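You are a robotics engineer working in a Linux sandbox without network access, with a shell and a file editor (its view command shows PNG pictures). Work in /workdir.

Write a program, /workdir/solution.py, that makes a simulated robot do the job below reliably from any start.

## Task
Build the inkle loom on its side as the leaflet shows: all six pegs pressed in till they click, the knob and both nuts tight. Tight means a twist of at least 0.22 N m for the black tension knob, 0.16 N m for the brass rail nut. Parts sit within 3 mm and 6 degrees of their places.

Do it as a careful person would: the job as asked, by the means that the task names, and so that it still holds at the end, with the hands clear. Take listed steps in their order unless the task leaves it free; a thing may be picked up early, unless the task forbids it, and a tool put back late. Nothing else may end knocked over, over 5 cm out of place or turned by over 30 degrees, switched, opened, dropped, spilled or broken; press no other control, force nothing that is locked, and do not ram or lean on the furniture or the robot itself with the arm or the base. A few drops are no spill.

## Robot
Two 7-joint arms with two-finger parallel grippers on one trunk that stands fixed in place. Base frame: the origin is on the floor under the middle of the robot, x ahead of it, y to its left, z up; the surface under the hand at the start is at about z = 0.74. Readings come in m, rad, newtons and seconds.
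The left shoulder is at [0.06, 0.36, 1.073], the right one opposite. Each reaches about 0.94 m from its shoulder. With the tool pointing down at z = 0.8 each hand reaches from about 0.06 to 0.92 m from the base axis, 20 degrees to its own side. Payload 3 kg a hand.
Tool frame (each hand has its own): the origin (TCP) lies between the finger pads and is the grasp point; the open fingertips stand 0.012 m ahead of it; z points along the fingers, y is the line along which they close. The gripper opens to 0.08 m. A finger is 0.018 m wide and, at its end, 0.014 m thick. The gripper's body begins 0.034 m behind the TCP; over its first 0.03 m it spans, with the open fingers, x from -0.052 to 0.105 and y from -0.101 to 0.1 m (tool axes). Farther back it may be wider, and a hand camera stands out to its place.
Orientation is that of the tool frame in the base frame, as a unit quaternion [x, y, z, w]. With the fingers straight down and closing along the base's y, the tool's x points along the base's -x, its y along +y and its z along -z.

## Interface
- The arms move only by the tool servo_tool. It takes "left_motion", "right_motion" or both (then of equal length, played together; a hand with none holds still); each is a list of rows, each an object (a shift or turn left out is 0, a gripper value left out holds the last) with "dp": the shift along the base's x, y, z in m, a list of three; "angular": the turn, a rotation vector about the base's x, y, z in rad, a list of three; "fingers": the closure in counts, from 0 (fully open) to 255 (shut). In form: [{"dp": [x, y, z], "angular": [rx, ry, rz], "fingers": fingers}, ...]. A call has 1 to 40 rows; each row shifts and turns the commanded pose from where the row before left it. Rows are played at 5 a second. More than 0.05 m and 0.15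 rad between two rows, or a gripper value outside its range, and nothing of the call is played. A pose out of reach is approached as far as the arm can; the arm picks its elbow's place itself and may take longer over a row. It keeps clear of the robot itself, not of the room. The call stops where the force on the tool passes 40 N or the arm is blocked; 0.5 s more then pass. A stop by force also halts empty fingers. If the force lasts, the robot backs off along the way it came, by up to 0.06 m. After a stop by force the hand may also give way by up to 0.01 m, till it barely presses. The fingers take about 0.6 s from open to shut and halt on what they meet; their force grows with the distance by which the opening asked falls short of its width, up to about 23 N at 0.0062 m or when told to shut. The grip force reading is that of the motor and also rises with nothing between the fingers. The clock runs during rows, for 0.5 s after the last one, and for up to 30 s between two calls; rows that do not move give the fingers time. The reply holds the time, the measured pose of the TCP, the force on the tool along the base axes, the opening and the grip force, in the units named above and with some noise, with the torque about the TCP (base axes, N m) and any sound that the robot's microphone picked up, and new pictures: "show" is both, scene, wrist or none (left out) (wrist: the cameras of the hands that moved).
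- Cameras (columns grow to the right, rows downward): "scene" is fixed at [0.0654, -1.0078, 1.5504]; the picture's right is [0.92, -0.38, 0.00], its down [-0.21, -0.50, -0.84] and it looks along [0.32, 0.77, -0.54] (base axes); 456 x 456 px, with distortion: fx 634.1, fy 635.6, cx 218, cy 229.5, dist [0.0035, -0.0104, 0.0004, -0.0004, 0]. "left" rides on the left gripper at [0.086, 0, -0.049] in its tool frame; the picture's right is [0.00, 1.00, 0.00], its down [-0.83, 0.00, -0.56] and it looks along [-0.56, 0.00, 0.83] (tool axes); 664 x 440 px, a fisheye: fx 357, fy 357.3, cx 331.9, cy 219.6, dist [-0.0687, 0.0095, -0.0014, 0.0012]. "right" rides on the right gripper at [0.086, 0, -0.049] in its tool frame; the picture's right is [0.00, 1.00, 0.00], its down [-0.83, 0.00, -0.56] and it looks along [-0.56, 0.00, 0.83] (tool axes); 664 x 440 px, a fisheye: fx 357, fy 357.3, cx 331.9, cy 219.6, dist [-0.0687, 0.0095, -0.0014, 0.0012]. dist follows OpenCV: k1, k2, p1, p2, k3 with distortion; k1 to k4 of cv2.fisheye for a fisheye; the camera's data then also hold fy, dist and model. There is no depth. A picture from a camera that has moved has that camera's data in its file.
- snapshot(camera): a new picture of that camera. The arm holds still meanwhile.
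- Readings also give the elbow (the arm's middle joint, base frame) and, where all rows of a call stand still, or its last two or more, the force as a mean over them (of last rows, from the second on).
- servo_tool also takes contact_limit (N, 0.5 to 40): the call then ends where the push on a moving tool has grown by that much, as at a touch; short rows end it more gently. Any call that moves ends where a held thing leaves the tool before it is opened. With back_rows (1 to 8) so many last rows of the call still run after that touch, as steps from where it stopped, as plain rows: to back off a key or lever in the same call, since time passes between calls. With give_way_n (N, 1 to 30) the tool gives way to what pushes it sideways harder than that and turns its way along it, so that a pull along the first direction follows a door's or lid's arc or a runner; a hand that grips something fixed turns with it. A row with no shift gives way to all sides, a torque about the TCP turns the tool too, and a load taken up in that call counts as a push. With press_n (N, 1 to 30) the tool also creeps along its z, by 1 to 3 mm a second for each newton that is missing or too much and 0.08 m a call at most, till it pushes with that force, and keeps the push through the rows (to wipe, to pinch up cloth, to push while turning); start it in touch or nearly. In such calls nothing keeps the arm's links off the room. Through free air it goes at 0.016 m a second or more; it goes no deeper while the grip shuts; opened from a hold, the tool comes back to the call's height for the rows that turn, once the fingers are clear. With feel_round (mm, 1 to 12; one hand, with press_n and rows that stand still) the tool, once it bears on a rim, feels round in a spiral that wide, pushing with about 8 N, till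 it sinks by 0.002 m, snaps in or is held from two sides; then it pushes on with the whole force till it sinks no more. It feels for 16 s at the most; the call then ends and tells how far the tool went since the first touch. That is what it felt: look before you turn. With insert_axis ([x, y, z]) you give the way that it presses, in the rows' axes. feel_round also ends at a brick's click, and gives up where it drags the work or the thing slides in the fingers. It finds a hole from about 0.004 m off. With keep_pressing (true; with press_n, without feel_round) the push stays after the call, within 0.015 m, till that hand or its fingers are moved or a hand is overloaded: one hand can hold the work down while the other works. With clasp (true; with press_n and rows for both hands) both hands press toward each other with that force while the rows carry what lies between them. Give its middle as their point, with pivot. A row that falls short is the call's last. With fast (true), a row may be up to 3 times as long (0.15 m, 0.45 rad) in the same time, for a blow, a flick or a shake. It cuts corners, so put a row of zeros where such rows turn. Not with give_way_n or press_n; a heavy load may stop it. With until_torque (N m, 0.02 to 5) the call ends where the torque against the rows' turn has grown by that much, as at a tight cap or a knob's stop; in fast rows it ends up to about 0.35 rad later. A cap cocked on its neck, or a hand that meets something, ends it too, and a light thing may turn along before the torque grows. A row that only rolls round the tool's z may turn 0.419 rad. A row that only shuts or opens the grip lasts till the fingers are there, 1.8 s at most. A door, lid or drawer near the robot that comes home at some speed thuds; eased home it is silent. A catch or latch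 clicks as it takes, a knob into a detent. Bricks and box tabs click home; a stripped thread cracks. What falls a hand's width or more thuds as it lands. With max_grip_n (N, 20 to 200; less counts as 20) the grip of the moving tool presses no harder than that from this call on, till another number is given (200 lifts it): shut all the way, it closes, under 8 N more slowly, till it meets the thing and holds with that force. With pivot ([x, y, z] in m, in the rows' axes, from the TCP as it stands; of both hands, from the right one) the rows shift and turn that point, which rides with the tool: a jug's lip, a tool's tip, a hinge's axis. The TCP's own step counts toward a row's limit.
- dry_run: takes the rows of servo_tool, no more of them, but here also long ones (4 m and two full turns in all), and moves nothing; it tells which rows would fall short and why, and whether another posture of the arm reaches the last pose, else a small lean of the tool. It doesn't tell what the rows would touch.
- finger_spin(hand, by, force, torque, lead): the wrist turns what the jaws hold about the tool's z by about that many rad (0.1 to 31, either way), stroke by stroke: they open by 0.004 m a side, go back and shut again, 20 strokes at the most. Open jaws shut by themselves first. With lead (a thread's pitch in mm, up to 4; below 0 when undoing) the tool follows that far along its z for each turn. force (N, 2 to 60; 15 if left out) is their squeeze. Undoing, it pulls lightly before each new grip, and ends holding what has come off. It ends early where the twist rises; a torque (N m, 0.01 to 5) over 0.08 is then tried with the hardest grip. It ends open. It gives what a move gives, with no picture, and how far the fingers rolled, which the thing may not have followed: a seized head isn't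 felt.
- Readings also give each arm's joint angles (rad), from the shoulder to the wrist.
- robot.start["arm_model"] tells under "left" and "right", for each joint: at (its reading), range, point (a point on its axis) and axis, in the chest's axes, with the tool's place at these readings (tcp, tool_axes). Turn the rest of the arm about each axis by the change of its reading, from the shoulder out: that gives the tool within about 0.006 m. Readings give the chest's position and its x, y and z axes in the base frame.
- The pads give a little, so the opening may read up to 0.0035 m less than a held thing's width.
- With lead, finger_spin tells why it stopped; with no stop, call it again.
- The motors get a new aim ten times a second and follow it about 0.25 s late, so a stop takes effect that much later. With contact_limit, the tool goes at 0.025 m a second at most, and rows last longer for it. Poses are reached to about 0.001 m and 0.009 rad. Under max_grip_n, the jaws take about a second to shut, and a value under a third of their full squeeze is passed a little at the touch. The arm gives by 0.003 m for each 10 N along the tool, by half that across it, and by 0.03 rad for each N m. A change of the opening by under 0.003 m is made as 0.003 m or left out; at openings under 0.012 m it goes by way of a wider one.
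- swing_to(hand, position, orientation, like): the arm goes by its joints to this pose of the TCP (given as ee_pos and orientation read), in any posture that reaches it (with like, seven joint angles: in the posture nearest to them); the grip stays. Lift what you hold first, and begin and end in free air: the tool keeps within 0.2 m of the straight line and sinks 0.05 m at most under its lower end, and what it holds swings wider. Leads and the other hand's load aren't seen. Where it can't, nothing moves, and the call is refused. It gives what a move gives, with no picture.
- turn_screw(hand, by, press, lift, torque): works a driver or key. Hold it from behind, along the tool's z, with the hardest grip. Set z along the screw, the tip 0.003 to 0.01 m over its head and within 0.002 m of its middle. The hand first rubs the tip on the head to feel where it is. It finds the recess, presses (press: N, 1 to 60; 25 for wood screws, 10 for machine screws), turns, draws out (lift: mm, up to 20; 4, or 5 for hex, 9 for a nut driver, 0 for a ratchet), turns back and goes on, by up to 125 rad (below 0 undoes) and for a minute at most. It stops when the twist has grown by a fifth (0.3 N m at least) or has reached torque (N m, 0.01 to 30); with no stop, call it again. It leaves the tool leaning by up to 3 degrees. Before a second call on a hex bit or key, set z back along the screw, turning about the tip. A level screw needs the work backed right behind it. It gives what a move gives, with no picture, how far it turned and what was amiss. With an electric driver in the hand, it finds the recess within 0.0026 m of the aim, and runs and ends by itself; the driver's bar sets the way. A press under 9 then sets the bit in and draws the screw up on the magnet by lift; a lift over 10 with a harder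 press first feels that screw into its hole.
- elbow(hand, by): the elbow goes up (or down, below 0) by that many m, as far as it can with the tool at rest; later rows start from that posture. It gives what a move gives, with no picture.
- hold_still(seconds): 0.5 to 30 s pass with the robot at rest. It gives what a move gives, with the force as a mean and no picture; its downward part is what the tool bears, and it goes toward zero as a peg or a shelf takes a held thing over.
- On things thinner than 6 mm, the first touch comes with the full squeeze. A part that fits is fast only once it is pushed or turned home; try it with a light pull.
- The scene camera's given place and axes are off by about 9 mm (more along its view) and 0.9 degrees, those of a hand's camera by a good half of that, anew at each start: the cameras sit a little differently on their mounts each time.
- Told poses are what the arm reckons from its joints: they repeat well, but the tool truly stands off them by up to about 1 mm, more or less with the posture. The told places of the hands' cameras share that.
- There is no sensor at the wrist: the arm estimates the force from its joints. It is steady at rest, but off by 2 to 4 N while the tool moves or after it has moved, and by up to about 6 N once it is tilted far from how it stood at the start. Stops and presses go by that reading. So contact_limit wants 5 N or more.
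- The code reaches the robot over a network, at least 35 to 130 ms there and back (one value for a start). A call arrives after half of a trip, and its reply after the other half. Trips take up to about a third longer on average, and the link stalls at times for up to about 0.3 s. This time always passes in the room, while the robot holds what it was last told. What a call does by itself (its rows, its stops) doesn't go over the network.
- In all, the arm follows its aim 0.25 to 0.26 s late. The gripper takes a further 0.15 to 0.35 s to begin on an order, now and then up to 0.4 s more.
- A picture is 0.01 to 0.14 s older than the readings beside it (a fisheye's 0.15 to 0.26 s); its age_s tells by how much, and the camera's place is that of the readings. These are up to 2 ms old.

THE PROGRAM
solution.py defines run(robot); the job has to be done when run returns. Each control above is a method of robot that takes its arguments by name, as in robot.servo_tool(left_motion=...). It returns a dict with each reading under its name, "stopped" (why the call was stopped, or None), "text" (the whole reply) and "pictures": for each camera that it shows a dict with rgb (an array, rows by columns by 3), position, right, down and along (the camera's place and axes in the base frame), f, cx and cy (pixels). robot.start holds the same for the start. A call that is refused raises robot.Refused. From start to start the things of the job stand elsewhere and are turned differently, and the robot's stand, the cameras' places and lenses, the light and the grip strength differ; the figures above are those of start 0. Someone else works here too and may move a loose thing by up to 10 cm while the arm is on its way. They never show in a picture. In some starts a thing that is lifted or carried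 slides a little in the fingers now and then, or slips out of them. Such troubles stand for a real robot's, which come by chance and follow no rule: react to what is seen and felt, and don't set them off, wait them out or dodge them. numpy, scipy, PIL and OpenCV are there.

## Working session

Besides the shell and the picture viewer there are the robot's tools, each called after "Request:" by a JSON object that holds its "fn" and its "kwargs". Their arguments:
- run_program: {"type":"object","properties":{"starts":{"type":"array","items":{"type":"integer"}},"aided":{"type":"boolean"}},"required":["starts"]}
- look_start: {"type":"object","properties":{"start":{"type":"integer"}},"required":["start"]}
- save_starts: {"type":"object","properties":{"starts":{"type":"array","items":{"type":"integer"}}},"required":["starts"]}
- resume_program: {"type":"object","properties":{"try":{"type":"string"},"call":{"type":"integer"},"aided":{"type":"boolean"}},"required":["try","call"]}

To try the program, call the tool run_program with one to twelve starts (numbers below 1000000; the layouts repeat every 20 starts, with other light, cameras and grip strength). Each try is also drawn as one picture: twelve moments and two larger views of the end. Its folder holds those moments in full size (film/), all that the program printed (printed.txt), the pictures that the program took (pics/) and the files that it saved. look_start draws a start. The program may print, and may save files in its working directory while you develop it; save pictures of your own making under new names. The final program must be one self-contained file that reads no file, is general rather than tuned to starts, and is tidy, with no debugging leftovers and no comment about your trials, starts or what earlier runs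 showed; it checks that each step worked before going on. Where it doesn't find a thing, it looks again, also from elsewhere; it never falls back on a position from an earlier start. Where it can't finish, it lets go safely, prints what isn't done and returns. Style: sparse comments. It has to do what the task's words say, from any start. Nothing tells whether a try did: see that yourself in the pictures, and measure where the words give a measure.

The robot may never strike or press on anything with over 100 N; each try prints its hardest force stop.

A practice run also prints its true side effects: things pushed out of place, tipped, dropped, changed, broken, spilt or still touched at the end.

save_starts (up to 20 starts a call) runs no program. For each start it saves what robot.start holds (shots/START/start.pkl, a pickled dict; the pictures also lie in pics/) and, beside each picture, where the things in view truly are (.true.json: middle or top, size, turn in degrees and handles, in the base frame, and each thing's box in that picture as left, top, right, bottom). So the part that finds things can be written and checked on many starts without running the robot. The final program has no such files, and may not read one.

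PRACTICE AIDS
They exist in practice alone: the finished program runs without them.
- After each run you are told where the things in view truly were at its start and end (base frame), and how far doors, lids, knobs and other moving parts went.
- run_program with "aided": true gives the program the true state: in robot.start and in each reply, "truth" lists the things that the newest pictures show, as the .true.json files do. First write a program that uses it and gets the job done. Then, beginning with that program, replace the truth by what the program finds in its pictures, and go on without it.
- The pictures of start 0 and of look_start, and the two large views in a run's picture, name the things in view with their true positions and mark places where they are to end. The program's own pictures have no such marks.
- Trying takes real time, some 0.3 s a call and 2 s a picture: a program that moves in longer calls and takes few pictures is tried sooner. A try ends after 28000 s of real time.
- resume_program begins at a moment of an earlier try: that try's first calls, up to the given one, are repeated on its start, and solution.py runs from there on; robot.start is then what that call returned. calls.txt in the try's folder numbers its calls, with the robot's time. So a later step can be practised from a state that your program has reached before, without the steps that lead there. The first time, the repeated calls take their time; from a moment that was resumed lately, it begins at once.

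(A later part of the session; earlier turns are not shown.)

```bash
cd /workdir; sed -n 1,290p src/7_job.py
```

```text
# ---------------------------------------------------------------- handling parts

YAWS = np.radians(np.arange(0, 360, 15))
PITCHES = (0, -0.2, 0.25, -0.4, 0.5, -0.55, 0.65, 0.78, 0.9)
LIFTS = np.array([4, 5.5, 7, 8.5, 10, 11.5, 13]) * MM
ABOUT_FACE, UPSIDE_DOWN = pose(axes=rot(Z * np.pi)), pose(axes=DOWN)
# Heights in mm of a part's origin over the frame: where it meets its seat, and where it ends.
Seat = namedtuple("Seat", "at entry home")
# local is the part's pose in the tool's frame; lean is the hand's tilt at which it would stand upright.
Grasp = namedtuple("Grasp", "arm hand local lean merit")


def girth(part):
    return 2 * part.shape.solids[0].half[1]


def gape(part):
    return girth(part) + 0.013


def stroke(part):
    return girth(part), gape(part)


def nearest_pitch(lean):
    return np.clip(lean, min(PITCHES), max(PITCHES))


def rise(hand):
    """The steepest way up in the plane of the fingers."""
    return unit(Z - hand[2, 1] * hand[:3, 1])


def upright(local, axes, point):
    """The hand's pose, turned as little as may be from the axes, that holds a part upright at the point."""
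    axes = turn_onto(axes @ local[:3, 2], Z) @ axes
    return pose(point - axes @ local[:3, 3], axes)


def round_grips(part):
    """Ways to take a round part: the lean, the part's pose and the hand's poses."""
    either_way = part.shape in (WASHER, SLEEVE)
    for T in (part.T, part.T @ UPSIDE_DOWN)[:1 + either_way]:
        axis = T[:3, 2]
        if either_way and axis[2] < -0.1:
            continue
        heights = {PEG: [-10], SLEEVE: [25]} if axis[2] > 0.7 else {PEG: [-14, -42, -68], SLEEVE: [15]}
        sides = [YAWS] if length(axis[:2]) < 0.01 else [[heading(axis)], [heading(-axis)]]
        for height, yaws in product(heights.get(part.shape, [0]), sides):
            tilt = np.arctan2(axis @ rot(Z * yaws[0])[:, 0], axis[2])
            for pitch in {*PITCHES, nearest_pitch(tilt).round(3)} if height > -20 else PITCHES[:3]:
                yield wrap(pitch - tilt), T, [pose(apply(T, Z * height * MM), hand_axes(yaw, pitch)) for yaw in yaws]


def rail_grips(rail):
    """Ways to take the rail; a grip off its middle counts as a lean, too."""
    T = rail.T if rail.axis[2] > 0 else rail.T @ UPSIDE_DOWN
    roll = np.arcsin(T[2, 1])
    for offset, lean in product(np.arange(0, 125, 5) * MM, np.arange(0, max(abs(roll) - 0.05, 0.01), 0.08)):
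        middle = T @ pose(axes=rot(-X * np.copysign(lean, roll)))
        yield lean + 4 * offset, T, [middle @ turn @ pose(side * offset * X) @ UPSIDE_DOWN
                                     for turn, side in product((pose(), ABOUT_FACE), (-1, 1))]


def awkwardness(grasp):
    return abs(grasp.lean - nearest_pitch(grasp.lean)) + 0.2 * abs(grasp.lean) - 0.3 * grasp.merit


class Handler(Bench):
    """Picks parts up and sets them down."""

    def seated(self, seat, height):
        return self.frame.T @ pose(np.array([*seat.at, height]) * MM)

    def height(self, part):
        return (part.position[2] - self.frame.position[2]) / MM

    def seat_pose(self, arm, part, local, seat):
        """The best pose for putting the part on its seat, and its merit."""
        T = self.seated(seat, max(seat.home, seat.entry - 25))
        if part is self.rail:
            poses = [T @ inverse(local), T @ ABOUT_FACE @ inverse(local)]
        else:
            poses = [upright(local, hand_axes(yaw), T[:3, 3]) for yaw in YAWS]
        merit = self.rate(arm, poses, stroke(part), part)
        best = np.argmax([m + (m > 0) * 0.1 * (1 + T[:3, 1] @ arm.T[:3, 1]) for m, T in zip(merit, poses)])
        return poses[best], merit[best]

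    def grasps(self, part):
        """Each arm's best grasp, in one list for each lean, the least lean first."""
        ways = rail_grips(part) if part is self.rail else round_grips(part)
        highest = {WASHER: 13, RAIL: 10}.get(part.shape, 11.5) * MM
        for lean, T, hands in sorted(ways, key=lambda way: abs(way[0])):
            found = []
            for arm in self.arms:
                for lift in LIFTS[(LIFTS <= highest) & (LIFTS * abs(hands[0][2, 0]) < 6.5 * MM)]:
                    poses = [shifted(hand, rise(hand) * lift) for hand in hands]
                    merit = self.rate(arm, poses, stroke(part), part)
                    if merit.max() > 0:
                        hand = poses[merit.argmax()]
                        merit = min(merit.max(), 1) - 80 * lift - length(part.position - arm.chain.shoulder)
                        found.append(Grasp(arm, hand, inverse(hand) @ T, lean, merit))
                        break
            yield found

    def fetch(self, part, seat):
        """Takes the part in a grasp from which it can go on its seat, setting it down between if need be."""
        if part.parent in self.arms:
            if part.shape is not PEG or self.seat_pose(part.parent, part, part.local, seat)[1] > 0:
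                return part.parent
            self.lay(part.parent, seat)
        for _ in range(6):
            if part.parent is None:
                self.find(part)
            options = []
            for grasps in self.grasps(part):
                options += grasps
                fitting = [grasp for grasp in grasps
                           if part.shape not in THREADS or (part.axis[2] > 0.9999 and abs(grasp.lean) < 0.01)]
                merits = [self.seat_pose(grasp.arm, part, grasp.local, seat)[1] for grasp in fitting]
                ranked = [(grasp.merit + min(merit, 1), grasp) for grasp, merit in zip(fitting, merits) if merit > 0]
                if ranked:
                    return self.pick(part, max(ranked, key=lambda pair: pair[0])[1])
            if options and part is not self.rail:
                self.lay(self.pick(part, min(options, key=awkwardness)), seat)
            else:
                self.make_room(part)
        raise Trouble(f"the {part.shape.name} won't stand upright")

    def pick(self, part, grasp):
        arm, hand, up, others = grasp.arm, grasp.hand, rise(grasp.hand), self.others(part)
        part.put(hand @ grasp.local, part.parent)
        arm.open(gape(part))
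        facing = wrap(heading(np.cross(hand[:3, 1], Z)) - heading(part.position - arm.chain.shoulder))
        yaw = facing - np.copysign(np.pi / 2, facing)
        side = self.look(arm, part.position, *((0.23, yaw, 0.4) if part is self.rail else (0.16, yaw, -0.1)))
        in_holder = part.parent is self.holder
        if in_holder:
            self.sight(self.holder, side)
        self.travel(arm, shifted(part.T @ inverse(grasp.local), up * 0.055))
        views = [side, self.snap(arm)]
        if in_holder:
            self.sight(self.holder, views[1])
        hand, seen = part.T @ inverse(grasp.local), part.copy()
        turn = (0, 0, 2) if part is self.rail else (2, 2, 2) if abs(part.axis[2]) < 0.9999 else (0, 0, 0)
        fit(seen, views, others, (3, 3, 3, *turn), (10, 6, 4, 2))
        if (max if in_holder else min)(quality(seen, view, others) for view in views) < 0.22:
            raise Trouble(f"the {part.shape.name} is not where it was")
        self.raise_out(seen)
        slew = rot(Z * rotvec(seen.T[:3, :3] @ part.T[:3, :3].T)[2])
        hand = pose(hand[:3, 3] + seen.position - part.position, slew @ hand[:3, :3])
        part.put(seen.T, part.parent)
        above = shifted(hand, up * 0.014)
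        arm.creep(above)
        arm.settle(above)
        shallow = part is self.washer and grasp.local[2, 3] > 0.008
        if arm.lower(0.018 if shallow else 0.014, 0.0015 if shallow else 0.003, up):
            hand = shifted(hand, up * ((arm.T - hand)[:3, 3] @ up + 0.5 * MM))
        elif shallow:
            hand = shifted(hand, up * min(0, 11.3 * MM - grasp.local[2, 3]))
        for _ in range(4):
            arm.settle(hand)
            local = inverse(arm.T) @ part.T
            arm.open(0)
            excess = arm.opening - girth(part)
            # The washer's thin rim sinks into the pads; a wider reading means that they hold its rest.
            if -4 * MM < excess < (-0.4 if part is self.washer else 2.5) * MM:
                break
            arm.open(gape(part))
            hand = shifted(hand, up * (MM if excess > -4 * MM else -MM))
        else:
            raise Trouble(f"the fingers missed the {part.shape.name}")
        self.taken_from = Thing(part.shape, part.local, part.parent)
        long_way = local[:3, 0 if part is self.rail else 2]
        local = pose(local[:3, 3] * [1, 0, 1], turn_onto(long_way, long_way * [1, 0, 1]) @ local[:3, :3])
        arm.load = part.put(arm.T @ local, arm)
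        arm.shift(Z * 0.025, 0.006)
        return arm

    def release(self, arm, parent=None):
        part, arm.load = arm.load, None
        part.put(part.T, parent)
        arm.open(gape(part))

    def set_down(self, arm, goal, parent=None):
        self.travel(arm, shifted(goal, Z * 0.015))
        arm.settle(shifted(goal, Z * 0.015))
        if arm.lower(0.0195, 0.003):
            arm.shift(Z * MM)
        self.release(arm, parent)
        arm.shift(Z * 0.04, 0.01)

    def put_back(self, arm):
        if arm.load:
            self.set_down(arm, self.taken_from.T @ inverse(arm.load.local), self.taken_from.parent)

    def free_spots(self, arm, users):
        """Spots on the board for the load, the most roomy and easily reached first."""
        spots = apply(self.board.T, list(product(np.arange(-0.06, 0.13, 0.02), np.arange(-0.33, 0.34, 0.02), [0])))
        free = Scene(self.others(self.floor, arm.load)).distances(spots + 0.005 * Z).min(0)
        far = np.max([np.min([length((spots - user.chain.shoulder)[:, :2]) for user in group], 0)
                      for group in (users, [arm])], 0)
        away = np.minimum(length(spots - self.taken_from.position), 0.06)
        cost = 0.5 * np.maximum(far - 0.68, 0) - np.minimum(free, 0.09) - 0.3 * away
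        return [tuple(spot) for spot in spots[np.argsort(cost)[:120:4]]]

    def lay(self, arm, seat):
        """Sets the load down where an arm that gets to its seat can take it again: upright, or else on its side."""
        part, straight = arm.load, shifted(UPSIDE_DOWN, Z * LIFTS[0])
        users = [user for user in self.arms if self.seat_pose(user, part, straight, seat)[1] > 0] or self.arms

        @lru_cache
        def handy(spot):
            hands = [pose(spot + 0.016 * Z, hand_axes(yaw)) for yaw in YAWS]
            return max(self.rate(user, hands, stroke(part)).max() for user in users)

        lean = np.arctan2(part.local[0, 2], -part.local[2, 2])
        limit = {PEG: -1, SLEEVE: 0.2}.get(part.shape, np.pi)
        tilts = [(wrap(pitch - lean), pitch) for pitch in {*PITCHES, nearest_pitch(lean)}]
        tilts.sort(key=lambda pair: abs(pair[0]) if abs(pair[0]) < limit else 1 + abs(abs(pair[0]) - np.pi / 2))
        for (tilt, pitch), least, spot in product(tilts[:5], (0.9, 0), self.free_spots(arm, users)):
            if handy(spot) < least:
                continue
            poses = []
            for yaw in YAWS:
                axes = hand_axes(yaw, pitch)
                points = apply(part.local, skin(part.shape)) @ axes.T
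                poses.append(pose(spot - np.array([*points.mean(0)[:2], points[:, 2].min() - 3.5 * MM]), axes))
            merit = self.rate(arm, poses, stroke(part))
            if abs(tilt) > 0.45:
                ends = np.array([(T @ part.local)[:3, 2] for T in poses])
                merit = np.where(merit > 0, merit + 0.5 + 0.5 * ends @ unit(arm.chain.shoulder - spot), -1)
            if merit.max() > 0:
                return self.set_down(arm, poses[merit.argmax()])
        raise Trouble(f"there is no room to set the {part.shape.name} down")

    def make_room(self, part):
        """Slides the frame away from a part that lies too close to it for the hand."""
        here, loom = self.frame.T, [thing for thing in self.things if self.frame in (thing, thing.parent)]
        around, beams = Scene(self.others(self.floor, part, *loom)), skin(Shape("beams", FRAME.solids[:4]), 0.012)
        points = apply(part.T, skin(part.shape, 0.02))
        rest = np.array([thing.position for thing in self.small if thing not in loom] + [part.position])
        tight = min(around.clearance(apply(here, beams)), 0.008) - MM
        touching = min(Scene([self.frame]).clearance(points), 0) - 0.004

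        def moved(motion):
            middle = apply(here, LOOM.solids[0].centre)
            return pose(middle + [*motion[:2], 0], rot(Z * motion[2])) @ pose(-middle) @ here

        def room(motion):
            box = Scene([Thing(LOOM, moved(motion))])
            return (min(box.distances(points).min(), 0.06) + 0.3 * np.minimum(box.distances(rest), 0.07).sum()
                    - 0.05 * length(motion * [1, 1, 0.3]))

        def free(T):
            on_board = abs(apply(inverse(self.board.T) @ T, LOOM.solids[0].centre)[:2]) < [0.09, 0.24]
            return (on_board.all() and around.clearance(apply(T, beams)) > tight
                    and Scene([Thing(FRAME, T)]).clearance(points) > touching)

        motions = np.mgrid[-0.1:0.11:0.01, -0.16:0.17:0.02, -0.45:0.46:0.075].reshape(3, -1).T
        gains = np.array([room(motion) for motion in motions]) - room(np.zeros(3))
        for motion in motions[np.argsort(-gains)][:(gains > 0.01).sum() * (points[:, 2].min() < FRAME_Z - 0.005)]:
            if all(free(moved(motion * share)) for share in np.linspace(1, 0.1, 10)):
                way = [moved(motion * share) for share in np.linspace(0, 1, 31)]
                grips = [self.hold(arm, way[::10], loom) for arm in self.arms]
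                if all(grip is not None for grip in grips):
                    return self.slide(way, grips)
        raise Trouble(f"the fingers can't get at the {part.shape.name}")

    def hold(self, arm, way, loom):
        """A pose, in the frame's axes, from which the hand can lead its end by the post or by the rail."""
        end = np.sign(self.frame.T[1, 0] * arm.chain.shoulder[1])
        x, z, yaws = (130, POST_TOP + 9, (0, np.pi)) if self.rail in loom else (160, POST_TOP - 5, YAWS)
        for pitch in (0, 0.25, -0.25):
            grips = [pose(np.array([end * x, 0, z]) * MM, hand_axes(yaw, pitch)) for yaw in yaws]
            merit = np.min([self.rate(arm, [T @ grip for grip in grips], (0.045,), *loom) for T in way], 0)
            if merit.max() > 0:
                return grips[merit.argmax()]

    def slide(self, way, grips):
        for arm, grip in zip(self.arms, grips):
            arm.open(0.045)
            (self.travel if arm is self.left else self.cross)(arm, shifted(self.frame.T @ grip, Z * 0.04))
            self.sight(self.frame, self.snap(arm))
            arm.creep(self.frame.T @ grip)
            arm.settle(self.frame.T @ grip)
        for arm in self.arms:
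            arm.open(0)
        rows = {arm.side + "_motion": arm.rows([T @ inverse(way[0]) @ arm.T for T in way[1:]]) for arm in self.arms}
        self.left.call("servo_tool", contact_limit=25, **rows)
```

```bash
cd /workdir; sed -n 290,600p src/7_job.py
```

```text
        self.left.call("servo_tool", contact_limit=25, **rows)
        self.frame.put(min(way, key=lambda T: length((T @ grips[0] - self.left.T)[:3, 3])))
        for arm in self.arms:
            arm.open(0.045)
        self.find_plate(self.frame)


# ---------------------------------------------------------------- the job

# Where to try next, in mm along the hand's x and y, when a part has missed its seat.
SEARCH = [(0, 0), (0, 0), (1.3, 0), (-1.3, 0), (0, 1.3), (0, -1.3), (2.6, 0), (-2.6, 0),
          (1.5, 1.5), (-1.5, -1.5), (1.5, -1.5), (-1.5, 1.5)]
SLIDES = (0, 2.5, 5, 7.5)
TRIES = 10
THREADS = {KNOB: (1.25, 0.28), NUT: (1.0, 0.2)}


class Job(Handler):
    def sight_load(self, arm, view, slack, drops=(0,)):
        """Follows the held part, which may have slid in the fingers; slack counts in its own axes."""
        part = arm.load
        seen = Thing(part.shape, pose(), part.copy())
        starts = [shifted(part.T, -Z * drop * MM) for drop in drops]
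        if fit_best(seen, starts, [view], self.others(part), slack, (12, 7, 4, 2), lead=0.15) > 0.2:
            part.put(seen.T, arm)

    def sight_peg(self, arm, hand):
        """Follows the held peg close to this pose, but where the green board lies behind it rather than wood."""
        scene = Scene([self.board, *self.others(self.floor, arm.load)])
        halo = apply(arm.load.local, skin(Shape("halo", [rod(28, (-96, -35), "plain")]), 0.008)) - CAMERA
        hand = raised(hand, SAFE_Z + 0.095)
        shifts = sorted(np.mgrid[-0.2:0.21:0.025, -0.2:0.21:0.025, 0:1].reshape(3, -1).T, key=length)
        goals = [shifted(hand, by) for by in shifts]
        green = [np.mean(scene.cast(apply(T, CAMERA), unit(halo @ T[:3, :3].T))[1] == "green") for T in goals]
        usable = self.room(arm, goals) > 0.18
        self.travel(arm, goals[np.argmax(green - length(shifts) + usable)])
        self.sight_load(arm, self.snap(arm), (0.5, 0.5, 1, 2.5, 2.5, 0), SLIDES)

    def approach(self, arm, seat):
        hand, merit = self.seat_pose(arm, arm.load, arm.load.local, seat)
        if merit < 0:
            raise Trouble(f"the {arm.load.shape.name} can't get to its seat in this grasp")
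        if arm.load.shape is PEG:
            self.sight_peg(arm, hand)
        self.travel(arm, shifted(hand, Z * (seat.entry + 22 - max(seat.home, seat.entry - 25)) * MM))

    def engage(self, arm, seat):
        """Brings a round part over its seat and lowers it until it has entered."""
        part, clicks = arm.load, arm.clicks
        is_peg, hover = part.shape is PEG, 8 if part.shape is PEG else 4
        for k, (x, y) in enumerate(SEARCH):
            if k == 0 or is_peg:
                self.approach(arm, seat)
                view = self.snap(arm)
            if k < 2 and not is_peg:
                self.sight_load(arm, view, (0.4 + 0.3 * k, 0.4 + 0.3 * k, 0.8, 1.5, 1.5, 0), (0,) if k else SLIDES)
            self.sight(self.frame, view)
            across = unit(arm.T[:3, 1] * [1, 1, 0])
            point = self.seated(seat, seat.entry + hover)[:3, 3] + (x * np.cross(across, Z) + y * across) * MM
            goal = upright(part.local, arm.T[:3, :3], point)
            arm.creep(goal)
            arm.settle(goal, apply(part.local, Z * skin(part.shape)[:, 2].min()))
            bears = arm.lower((hover + 7 + 3 * is_peg) * MM)
            # In its hole a peg yields to a push; beside the hole it does not.
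            if is_peg and (arm.clicks > clicks or not bears or arm.press(14) > 0.8 * MM):
                return
            if self.height(part) < seat.entry - 4:
                return
            if k == 0 and not is_peg:
                part.put(shifted(part.T, Z * MM * (seat.entry - self.height(part))), arm)
            arm.shift(Z * MM * hover)
            view = self.snap(arm)
            try:
                self.sight(self.frame, view)
            except Trouble:
                # The frame has come up with the part, so the part is on it after all.
                arm.lower(hover * MM)
                return
        if is_peg:
            self.lay(arm, seat)
        raise Trouble(f"the {part.shape.name} does not find its seat")

    def engage_rail(self, arm, seat):
        """Lowers the rail onto both studs. An end that misses tips it in the fingers, which shows."""
        rail, slack, hung = self.rail, (0.1, 0.5, 3, 0, 3, 0.5), np.ones(2)
        self.approach(arm, seat)
        for x, y in SEARCH[1:]:
            view = self.snap(arm)
            self.sight_load(arm, view, slack, SLIDES)
            self.sight(self.frame, view)
            T = self.seated(seat, seat.entry + 4)
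            if T[:3, 0] @ rail.T[:3, 0] < 0:
                T = T @ ABOUT_FACE
            aside = y * hung
            nudge = pose(np.array([x, aside.mean(), 0]) * MM, rot(Z * (aside[1] - aside[0]) / (2 * STUDS[1][0])))
            goal = T @ nudge @ inverse(rail.local)
            arm.creep(goal)
            arm.settle(goal, rail.local[:3, 3], 0.002)
            arm.lower(0.011)
            self.sight_load(arm, self.snap(arm), slack)
            ends = apply(inverse(self.frame.T) @ rail.T, np.array([(*at, 0) for at in STUDS]) * MM)[:, 2] / MM
            hung = ends > seat.entry - 3
            if not hung.any():
                return
            arm.shift(Z * 0.025, 0.008)
        raise Trouble("the rail does not find its studs")

    def gauge(self, part, seat, view, least=0.25):
        """How many mm above its home the part stands on its seat, or None if it is not seen there."""
        self.sight(self.frame, view)
        seen = Thing(part.shape, pose(), self.frame)
        starts = [self.seated(seat, height) for height in np.arange(seat.home, min(seat.entry, seat.home + 13), 3)]
        slack = {PEG: (1.5, 1.5, 3, 2, 2, 0), RAIL: (0.4, 0.4, 3, 1, 3, 0.2)}.get(part.shape, (0.4, 0.4, 3, 1, 1, 0))
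        if fit_best(seen, starts, [view], self.others(part), slack, (6, 4, 2)) > least:
            part.put(seen.T, self.frame)
            return self.height(part) - seat.home

    def inspect(self, arm, part, seat):
        arm.shift(Z * 0.05, 0.015)
        gap = self.gauge(part, seat, self.snap(arm))
        for yaw in (-0.9, 0.9):
            if gap is None:
                gap = self.gauge(part, seat, self.look(arm, self.seated(seat, seat.home)[:3, 3], 0.18, yaw, 0.1))
        if gap is None:
            part.put(pose([*part.position[:2], BOARD_Z]))
            raise Trouble(f"the {part.shape.name} is not on its seat")
        return gap

    def straddle(self, part, seat, openings, above):
        """Puts a hand over a part that is on its seat, the TCP so many mm above the part's origin."""
        poses = [pose(part.position + Z * above * MM, hand_axes(yaw)) for yaw in YAWS]
        merits = [(self.rate(arm, poses, openings, part), arm) for arm in self.arms]
        merit, arm = max(merits, key=lambda pair: pair[0].max())
        if merit.max() < 0:
            raise Trouble(f"no hand gets at the {part.shape.name}")
        goal = poses[merit.argmax()]
        arm.open(max(openings))
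        self.travel(arm, shifted(goal, Z * 0.04))
        self.gauge(part, seat, self.snap(arm))
        goal[:2, 3] = part.position[:2]
        arm.creep(goal)
        arm.settle(goal)
        return arm

    def press_in(self, peg, seat):
        """Presses a peg home in the grip or, if that does not make it click, with the fingertips."""
        clicks = self.left.clicks + self.right.clicks
        if peg.parent is not self.frame:
            arm = self.fetch(peg, seat)
            self.engage(arm, seat)
            if self.left.clicks + self.right.clicks == clicks:
                arm.press(17)
            self.release(arm, self.frame)
            arm.shift(Z * 0.03)
        if self.left.clicks + self.right.clicks == clicks:
            arm = self.straddle(peg, seat, (0,), 20)
            if not arm.lower(0.012 + (self.height(peg) - seat.home) * MM):
                peg.put(pose([*peg.position[:2], BOARD_Z]))
                raise Trouble("the peg is not in its hole")
            arm.press(32)
            gap = arm.T[2, 3] - 0.012 - self.seated(seat, seat.home)[2, 3]
            arm.shift(Z * 0.03)
            if self.left.clicks + self.right.clicks == clicks and gap > 1.5 * MM:
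                raise Trouble("the peg is not home")

    def slip_on(self, part, seat):
        if part.parent is self.frame and self.height(part) < seat.home + 2:
            return
        arm = self.fetch(part, seat)
        (self.engage_rail if part is self.rail else self.engage)(arm, seat)
        drops = np.arange(0, self.height(part) - seat.home + 4, 2) * MM
        free = self.rate(arm, [shifted(arm.T, -Z * drop) for drop in drops], stroke(part), part) > 0
        arm.lower(drops[np.cumprod(free).sum() - 1] * free[0], 0.003)
        if self.height(part) > seat.entry - (5 if part is self.rail else 15):
            raise Trouble(f"the {part.shape.name} sticks on its way down")
        self.release(arm, self.frame)
        if self.inspect(arm, part, seat) > 2:
            raise Trouble(f"the {part.shape.name} is not home")

    def screw_on(self, part, seat):
        lead, torque = THREADS[part.shape]
        if part.parent is self.frame:
            arm = self.straddle(part, seat, stroke(part), 4)
        else:
            arm = self.fetch(part, seat)
            self.engage(arm, seat)
            arm.lower(0.006)
            arm.load = None
            part.put(part.T, self.frame)
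        for _ in range(8):
            stopped = arm.call("finger_spin", hand=arm.side, by=4 * np.pi, lead=lead, torque=torque)["stopped"]
            gap = self.gauge(part, seat, self.snap(arm))
            if gap is None:
                break
            arm.settle(pose(self.seated(seat, seat.home + gap + 4)[:3, 3], turn_onto(arm.T[:3, 2], -Z) @ arm.T[:3, :3]))
            if stopped and gap < 1.5:
                self.tighten(arm, part, seat)
                if self.inspect(arm, part, seat) < 2:
                    return
                break
        self.inspect(arm, part, seat)
        raise Trouble(f"the {part.shape.name} is not tight")

    def tighten(self, arm, part, seat):
        """Turns on with the hardest grip until the frame turns along or the fingers must have slipped."""
        centre, start = self.seated(seat, 0)[:3, 3], heading(self.frame.T[:3, 0])
        rolls = [pose(centre, rot(-Z * turn)) @ pose(-centre) for turn in (0.04, 0.08)]
        arm.open(0)
        with suppress(Trouble):
            for _ in range(8):
                arm.play([{"angular": [0, 0, -0.02]}] * 4)
                self.sight(self.frame, self.snap(arm), *[roll @ self.frame.T for roll in rolls])
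                if abs(wrap(heading(self.frame.T[:3, 0]) - start)) > 0.04:
                    break
        arm.open(gape(part))

    def steps(self):
        holes = sorted(HOLES, key=lambda at: -length(self.seated(Seat(at, 0, 0), 0)[:3, 3] - self.left.chain.shoulder))
        return [*[(self.press_in, peg, Seat(at, 91, 80)) for peg, at in zip(self.pegs, holes)],
                (self.slip_on, self.washer, Seat(BOLT, BOLT_TIP + 1.5, 1.5)),
                (self.slip_on, self.sleeve, Seat(BOLT, BOLT_TIP + 35, 38)),
                (self.screw_on, self.knob, Seat(BOLT, BOLT_TIP + 11.5, 84.5)),
                (self.slip_on, self.rail, Seat((0, 0), STUD_TIP + 6, POST_TOP + 6)),
                *[(self.screw_on, nut, Seat(at, STUD_TIP + 11.5, POST_TOP + 23.5))
                  for nut, at in zip(self.nuts, STUDS)]]

    def recover(self, part, seat):
        """Sees where things are now. A load is put back, unless it is a peg or it was the frame that had moved."""
        before = self.seated(seat, 0)
        self.find_plate(self.frame)
        if part.shape is not PEG and length((self.seated(seat, 0) - before)[:3, 3]) < 0.005:
            for arm in self.arms:
                self.put_back(arm)
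        spot = self.seated(seat, seat.home)[:3, 3]
        if part.parent in (None, self.frame) and length((part.position - spot)[:2]) < 0.02:
            views = [self.look(self.nearest(spot), spot, 0.2, yaw, 0.1) for yaw in (-0.9, 0.9)]
            if None in [self.gauge(part, seat, view, 0.35) for view in views]:
                part.put(pose([*spot[:2], BOARD_Z]))
        if part.shape is PEG and part.parent not in self.arms:
            self.count_pegs()

    def attempt(self, step, *task):
        for count in range(TRIES):
            self.margin = MARGIN * 0.8 ** count
            try:
                if count and task:
                    self.recover(*task)
                return step(*task)
            except self.mishaps as trouble:
                if count == TRIES - 1:
                    raise
                print(f"Trying again, as {trouble}.")

    def build(self):
        todo = [*self.pegs, self.washer, self.sleeve, self.knob, self.rail, *self.nuts]
        try:
            self.attempt(self.survey)
            for step, part, seat in self.steps():
                self.attempt(step, part, seat)
                part.put(self.seated(seat, seat.home), self.frame)
                todo.remove(part)
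            print("The loom is built.")
        except self.mishaps as trouble:
            print(f"Giving up, as {trouble}. Not done: {', '.join(part.shape.name for part in todo)}.")
        for action, arm in product((self.put_back, self.put_back, self.park), self.arms):
            with suppress(*self.mishaps):
                action(arm)


def run(robot):
    Job(robot).build()
```

```bash
cd /workdir; ls runs | tail -30; cat dev/lg.sh; cat dev/off.py; cat dev/t32.py; cat dev/rv.py; grep -n "INJECT\|GAVE\|TROUBLE" runs/038_start14[149]/log.txt runs/038_start15[27]/log.txt
```

```text
032_start122
032_start123
033_start123
034_start113
035_start113
036_start113
037_start124
037_start125
037_start126
037_start131
037_start132
037_start133
037_start134
037_start136
037_start138
037_start139
037_start142
037_start143
038_start140
038_start141
038_start144
038_start147
038_start148
038_start149
038_start150
038_start152
038_start154
038_start155
038_start156
038_start157
#!/bin/bash
# lg.sh run start [from-pattern] [lines]
f=/workdir/runs/$(printf %03d $1)_start$2/log.txt
awk -v p="${3:-^(press_in|slip_on|screw_on|hang_rail|mount_rail)}" '$0~p{on=1} on' $f | grep -v "^  File\|^    r=\|~~~\|^ *q \|gauge\|-> True" | sed 's/servo_tool //; s/stopped in row/row/; s/ (\(left\|right\) hand)//; s/\[#\([0-9]*\) p\([0-9]*\) t[0-9]*\]/#\1p\2/; s/  */ /2g; s/turn \[-*0\. *-*0\. *-*0\.\]//' | cut -c1-150 | head -${4:-60}
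from rv import *
class Fake:
    class Refused(Exception): pass
    def __init__(s,start): s.start=pickle.load(open(f'/workdir/shots/{int(start)%20}/start.pkl','rb'))
def job_at(V,n,start):
    j=Job(Fake(start)); v=V[n]
    j.board.put(v.things[0].T)
    old=[t for t in v.things if t.shape.name not in ('floor','rests','leaflet')]
    for t,s in zip(j.things[3:],old): t.put(s.T)
    for t in j.things[5:]:
        if t.position[2]>0.8 and Scene([Thing(LOOM,j.frame.T)]).distances(t.position[None]).min()<0: t.put(t.T,j.frame)
    return j
from off import *
import time
np.set_printoptions(precision=3,suppress=True,linewidth=200)
V=load(37,136); j=job_at(V,25,136); j.leaflet.put(V[25].things[2].T).shape=V[25].things[2].shape; print(j.leaflet.shape.solids)
c=np.array([0.696,-0.152,0.778])
peg=min(j.pegs,key=lambda p:length(p.position-c)); peg.parent=None
for n in (19,23,24,25,26,30,34):
    C=j.candidates(peg,V[n]); print(n,[(p,round(s,2)) for p,s in sorted(C,key=lambda p:-p[1])])
    for p,s in C:
        t0=time.time(); t,q=recognise(PEG,[V[n]],p,j.others(peg)); print('   single',p,round(q,2),(apply(t.T,[0,0,-0.0455])-c)*1000,t.axis,round(time.time()-t0,1))
        if n in(23,24,25): t0=time.time(); t,q=recognise(PEG,[V[23],V[24],V[25]],p,j.others(peg)); print('   three',p,round(q,2),(apply(t.T,[0,0,-0.0455])-c)*1000,t.axis,round(time.time()-t0,1))
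from dl import *
import sol
SH={s.name:s for s in (FRAME,BOARD,FLOOR,RESTS,LEAFLET_ROOM,HOLDER,PEG,WASHER,SLEEVE,KNOB,NUT,RAIL)}
def shape_of(n,T,board): return LEAFLET if n=='leaflet' and length((inverse(board)@T)[:3,3]-[0.185,0,-0.01])>0.004 else SH[n]
def load(run,start):
    d=pickle.load(open(f'/workdir/runs/{run:03d}_start{start}/views.pkl','rb')); lens={}
    for k,(e,g) in d['lens'].items(): lens[k]=Lens(); lens[k].error,lens[k].grey=e,g
    V={}
    for x in d['views']:
        if x['picture']['rgb'].ndim<3: x['picture']['rgb']=cv2.imdecode(x['picture']['rgb'],1)
        v=View(x['picture'],Thing(finger_shape(x['opening']),x['T']),lens[x['side']]); v.truth=x['truth']; v.side=x['side']
        v.things=[Thing(shape_of(n,T,x['things'][0][1]),T) for n,T,held in x['things']]; v.held=[t for t,(n,T,h) in zip(v.things,x['things']) if h]; V[x['n']]=v
    return V
def named(v,n): return [t for t in v.things if t.shape.name==n]
def over(v,nxt=None,names=None,g=0.8):
    im=bgr(v,g); things=(nxt or v).things
    for t in things:
        if t.shape.name in ('leaflet',) or (names and t.shape.name not in names) or t.position[2]<0.5: continue
        try: local,n,seen,w,kind=match_edges(v,t,[o for o in things if o is not t and o.shape.name not in('floor','leaflet')],2)
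        except Exception as e: continue
        for u in v.project(apply(t.T,local)): cv2.circle(im,(int(u[0]*16),int(u[1]*16)),6,(0,0,255),-1,cv2.LINE_AA,4)
    return im
if __name__=='__main__':
    ims=[]
    for a in sys.argv[2:]:
        r,s,ns=a.split(':'); V=load(int(r),s)
        for n in map(int,ns.split(',')): ims.append(label(over(V[n],V.get(n+1) if sys.argv[1]=='next' else None) if sys.argv[1]!='raw' else bgr(V[n],0.8),f'{s} p{n}'))
    grid(ims,2 if len(ims)<=4 else 3,'a.png',1 if len(ims)<=4 else 0.75)
runs/038_start141/log.txt:55:INJECTED DROP peg [668.  -55.9 934.9] #128
runs/038_start141/log.txt:57:  TROUBLE the peg slipped out of the fingers [#129 p19]
runs/038_start141/log.txt:220:   TROUBLE the peg slipped out of the fingers [#424 p44]
runs/038_start141/log.txt:296:   TROUBLE the peg is not where it was [#633 p70]
runs/038_start141/log.txt:533:INJECTED DROP nut [545.3 188.2 911.4] #1148
runs/038_start141/log.txt:535:  TROUBLE the nut slipped out of the fingers [#1149 p134]
runs/038_start141/log.txt:565:   TROUBLE the nut is not in sight [#1253 p152]
runs/038_start141/log.txt:588:   TROUBLE the nut is not in sight [#1338 p165]
runs/038_start141/log.txt:609:   TROUBLE the nut is not in sight [#1420 p178]
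runs/038_start141/log.txt:610:GAVE UP nut the nut is not in sight
runs/038_start141/log.txt:627:INJECTED DROP nut [ 616.5 -266.2  910.5] #1463
runs/038_start141/log.txt:629:  TROUBLE the nut slipped out of the fingers [#1464 p183]
runs/038_start144/log.txt:103:INJECTED DROP peg [642.7 163.9 934.1] #214
runs/038_start144/log.txt:105:  TROUBLE the peg slipped out of the fingers [#215 p27]
runs/038_start144/log.txt:192:INJECTED DROP peg [562.9 381.4 981.8] #341
runs/038_start144/log.txt:194:   TROUBLE the peg slipped out of the fingers [#342 p40]
runs/038_start144/log.txt:303:   TROUBLE the peg is not in sight [#552 p74]
runs/038_start144/log.txt:387:   TROUBLE the peg is not in sight [#726 p102]
runs/038_start144/log.txt:463:   TROUBLE the peg is not in sight [#878 p127]
runs/038_start144/log.txt:464:GAVE UP peg the peg is not in sight
runs/038_start149/log.txt:100:INJECTED DROP peg [549.3  56.2 985.8] #212
runs/038_start149/log.txt:102:   TROUBLE the peg slipped out of the fingers [#213 p26]
runs/038_start149/log.txt:161:   TROUBLE the fingers can't get at the peg [#351 p45]
runs/038_start149/log.txt:198:   TROUBLE the fingers can't get at the peg [#418 p55]
runs/038_start149/log.txt:234:   TROUBLE the fingers can't get at the peg [#480 p65]
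runs/038_start149/log.txt:235:GAVE UP peg the fingers can't get at the peg
runs/038_start152/log.txt:87:INJECTED DROP peg [547.  -90.7 934.6] #187
runs/038_start152/log.txt:89:  TROUBLE the peg slipped out of the fingers [#188 p23]
runs/038_start152/log.txt:283:INJECTED DROP peg [596.  157.7 990.1] #584
runs/038_start152/log.txt:285:   TROUBLE the peg slipped out of the fingers [#585 p62]
runs/038_start152/log.txt:383:   TROUBLE the peg is not in sight [#830 p99]
runs/038_start152/log.txt:502:   TROUBLE the peg is not in sight [#1083 p136]
runs/038_start152/log.txt:602:   TROUBLE the peg is not in sight [#1304 p170]
runs/038_start152/log.txt:603:GAVE UP peg the peg is not in sight
runs/038_start157/log.txt:102:INJECTED DROP peg [592.6  -8.9 959.7] #233
runs/038_start157/log.txt:104:  TROUBLE the peg slipped out of the fingers [#234 p27]
runs/038_start157/log.txt:185:INJECTED DROP peg [522.2 251.  981. ] #365
runs/038_start157/log.txt:187:   TROUBLE the peg slipped out of the fingers [#366 p40]
runs/038_start157/log.txt:285:   TROUBLE the peg is not in sight [#553 p71]
runs/038_start157/log.txt:454:   TROUBLE the peg is not in sight [#901 p127]
runs/038_start157/log.txt:610:   TROUBLE the peg is not in sight [#1243 p180]
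runs/038_start157/log.txt:611:GAVE UP peg the peg is not in sight
```

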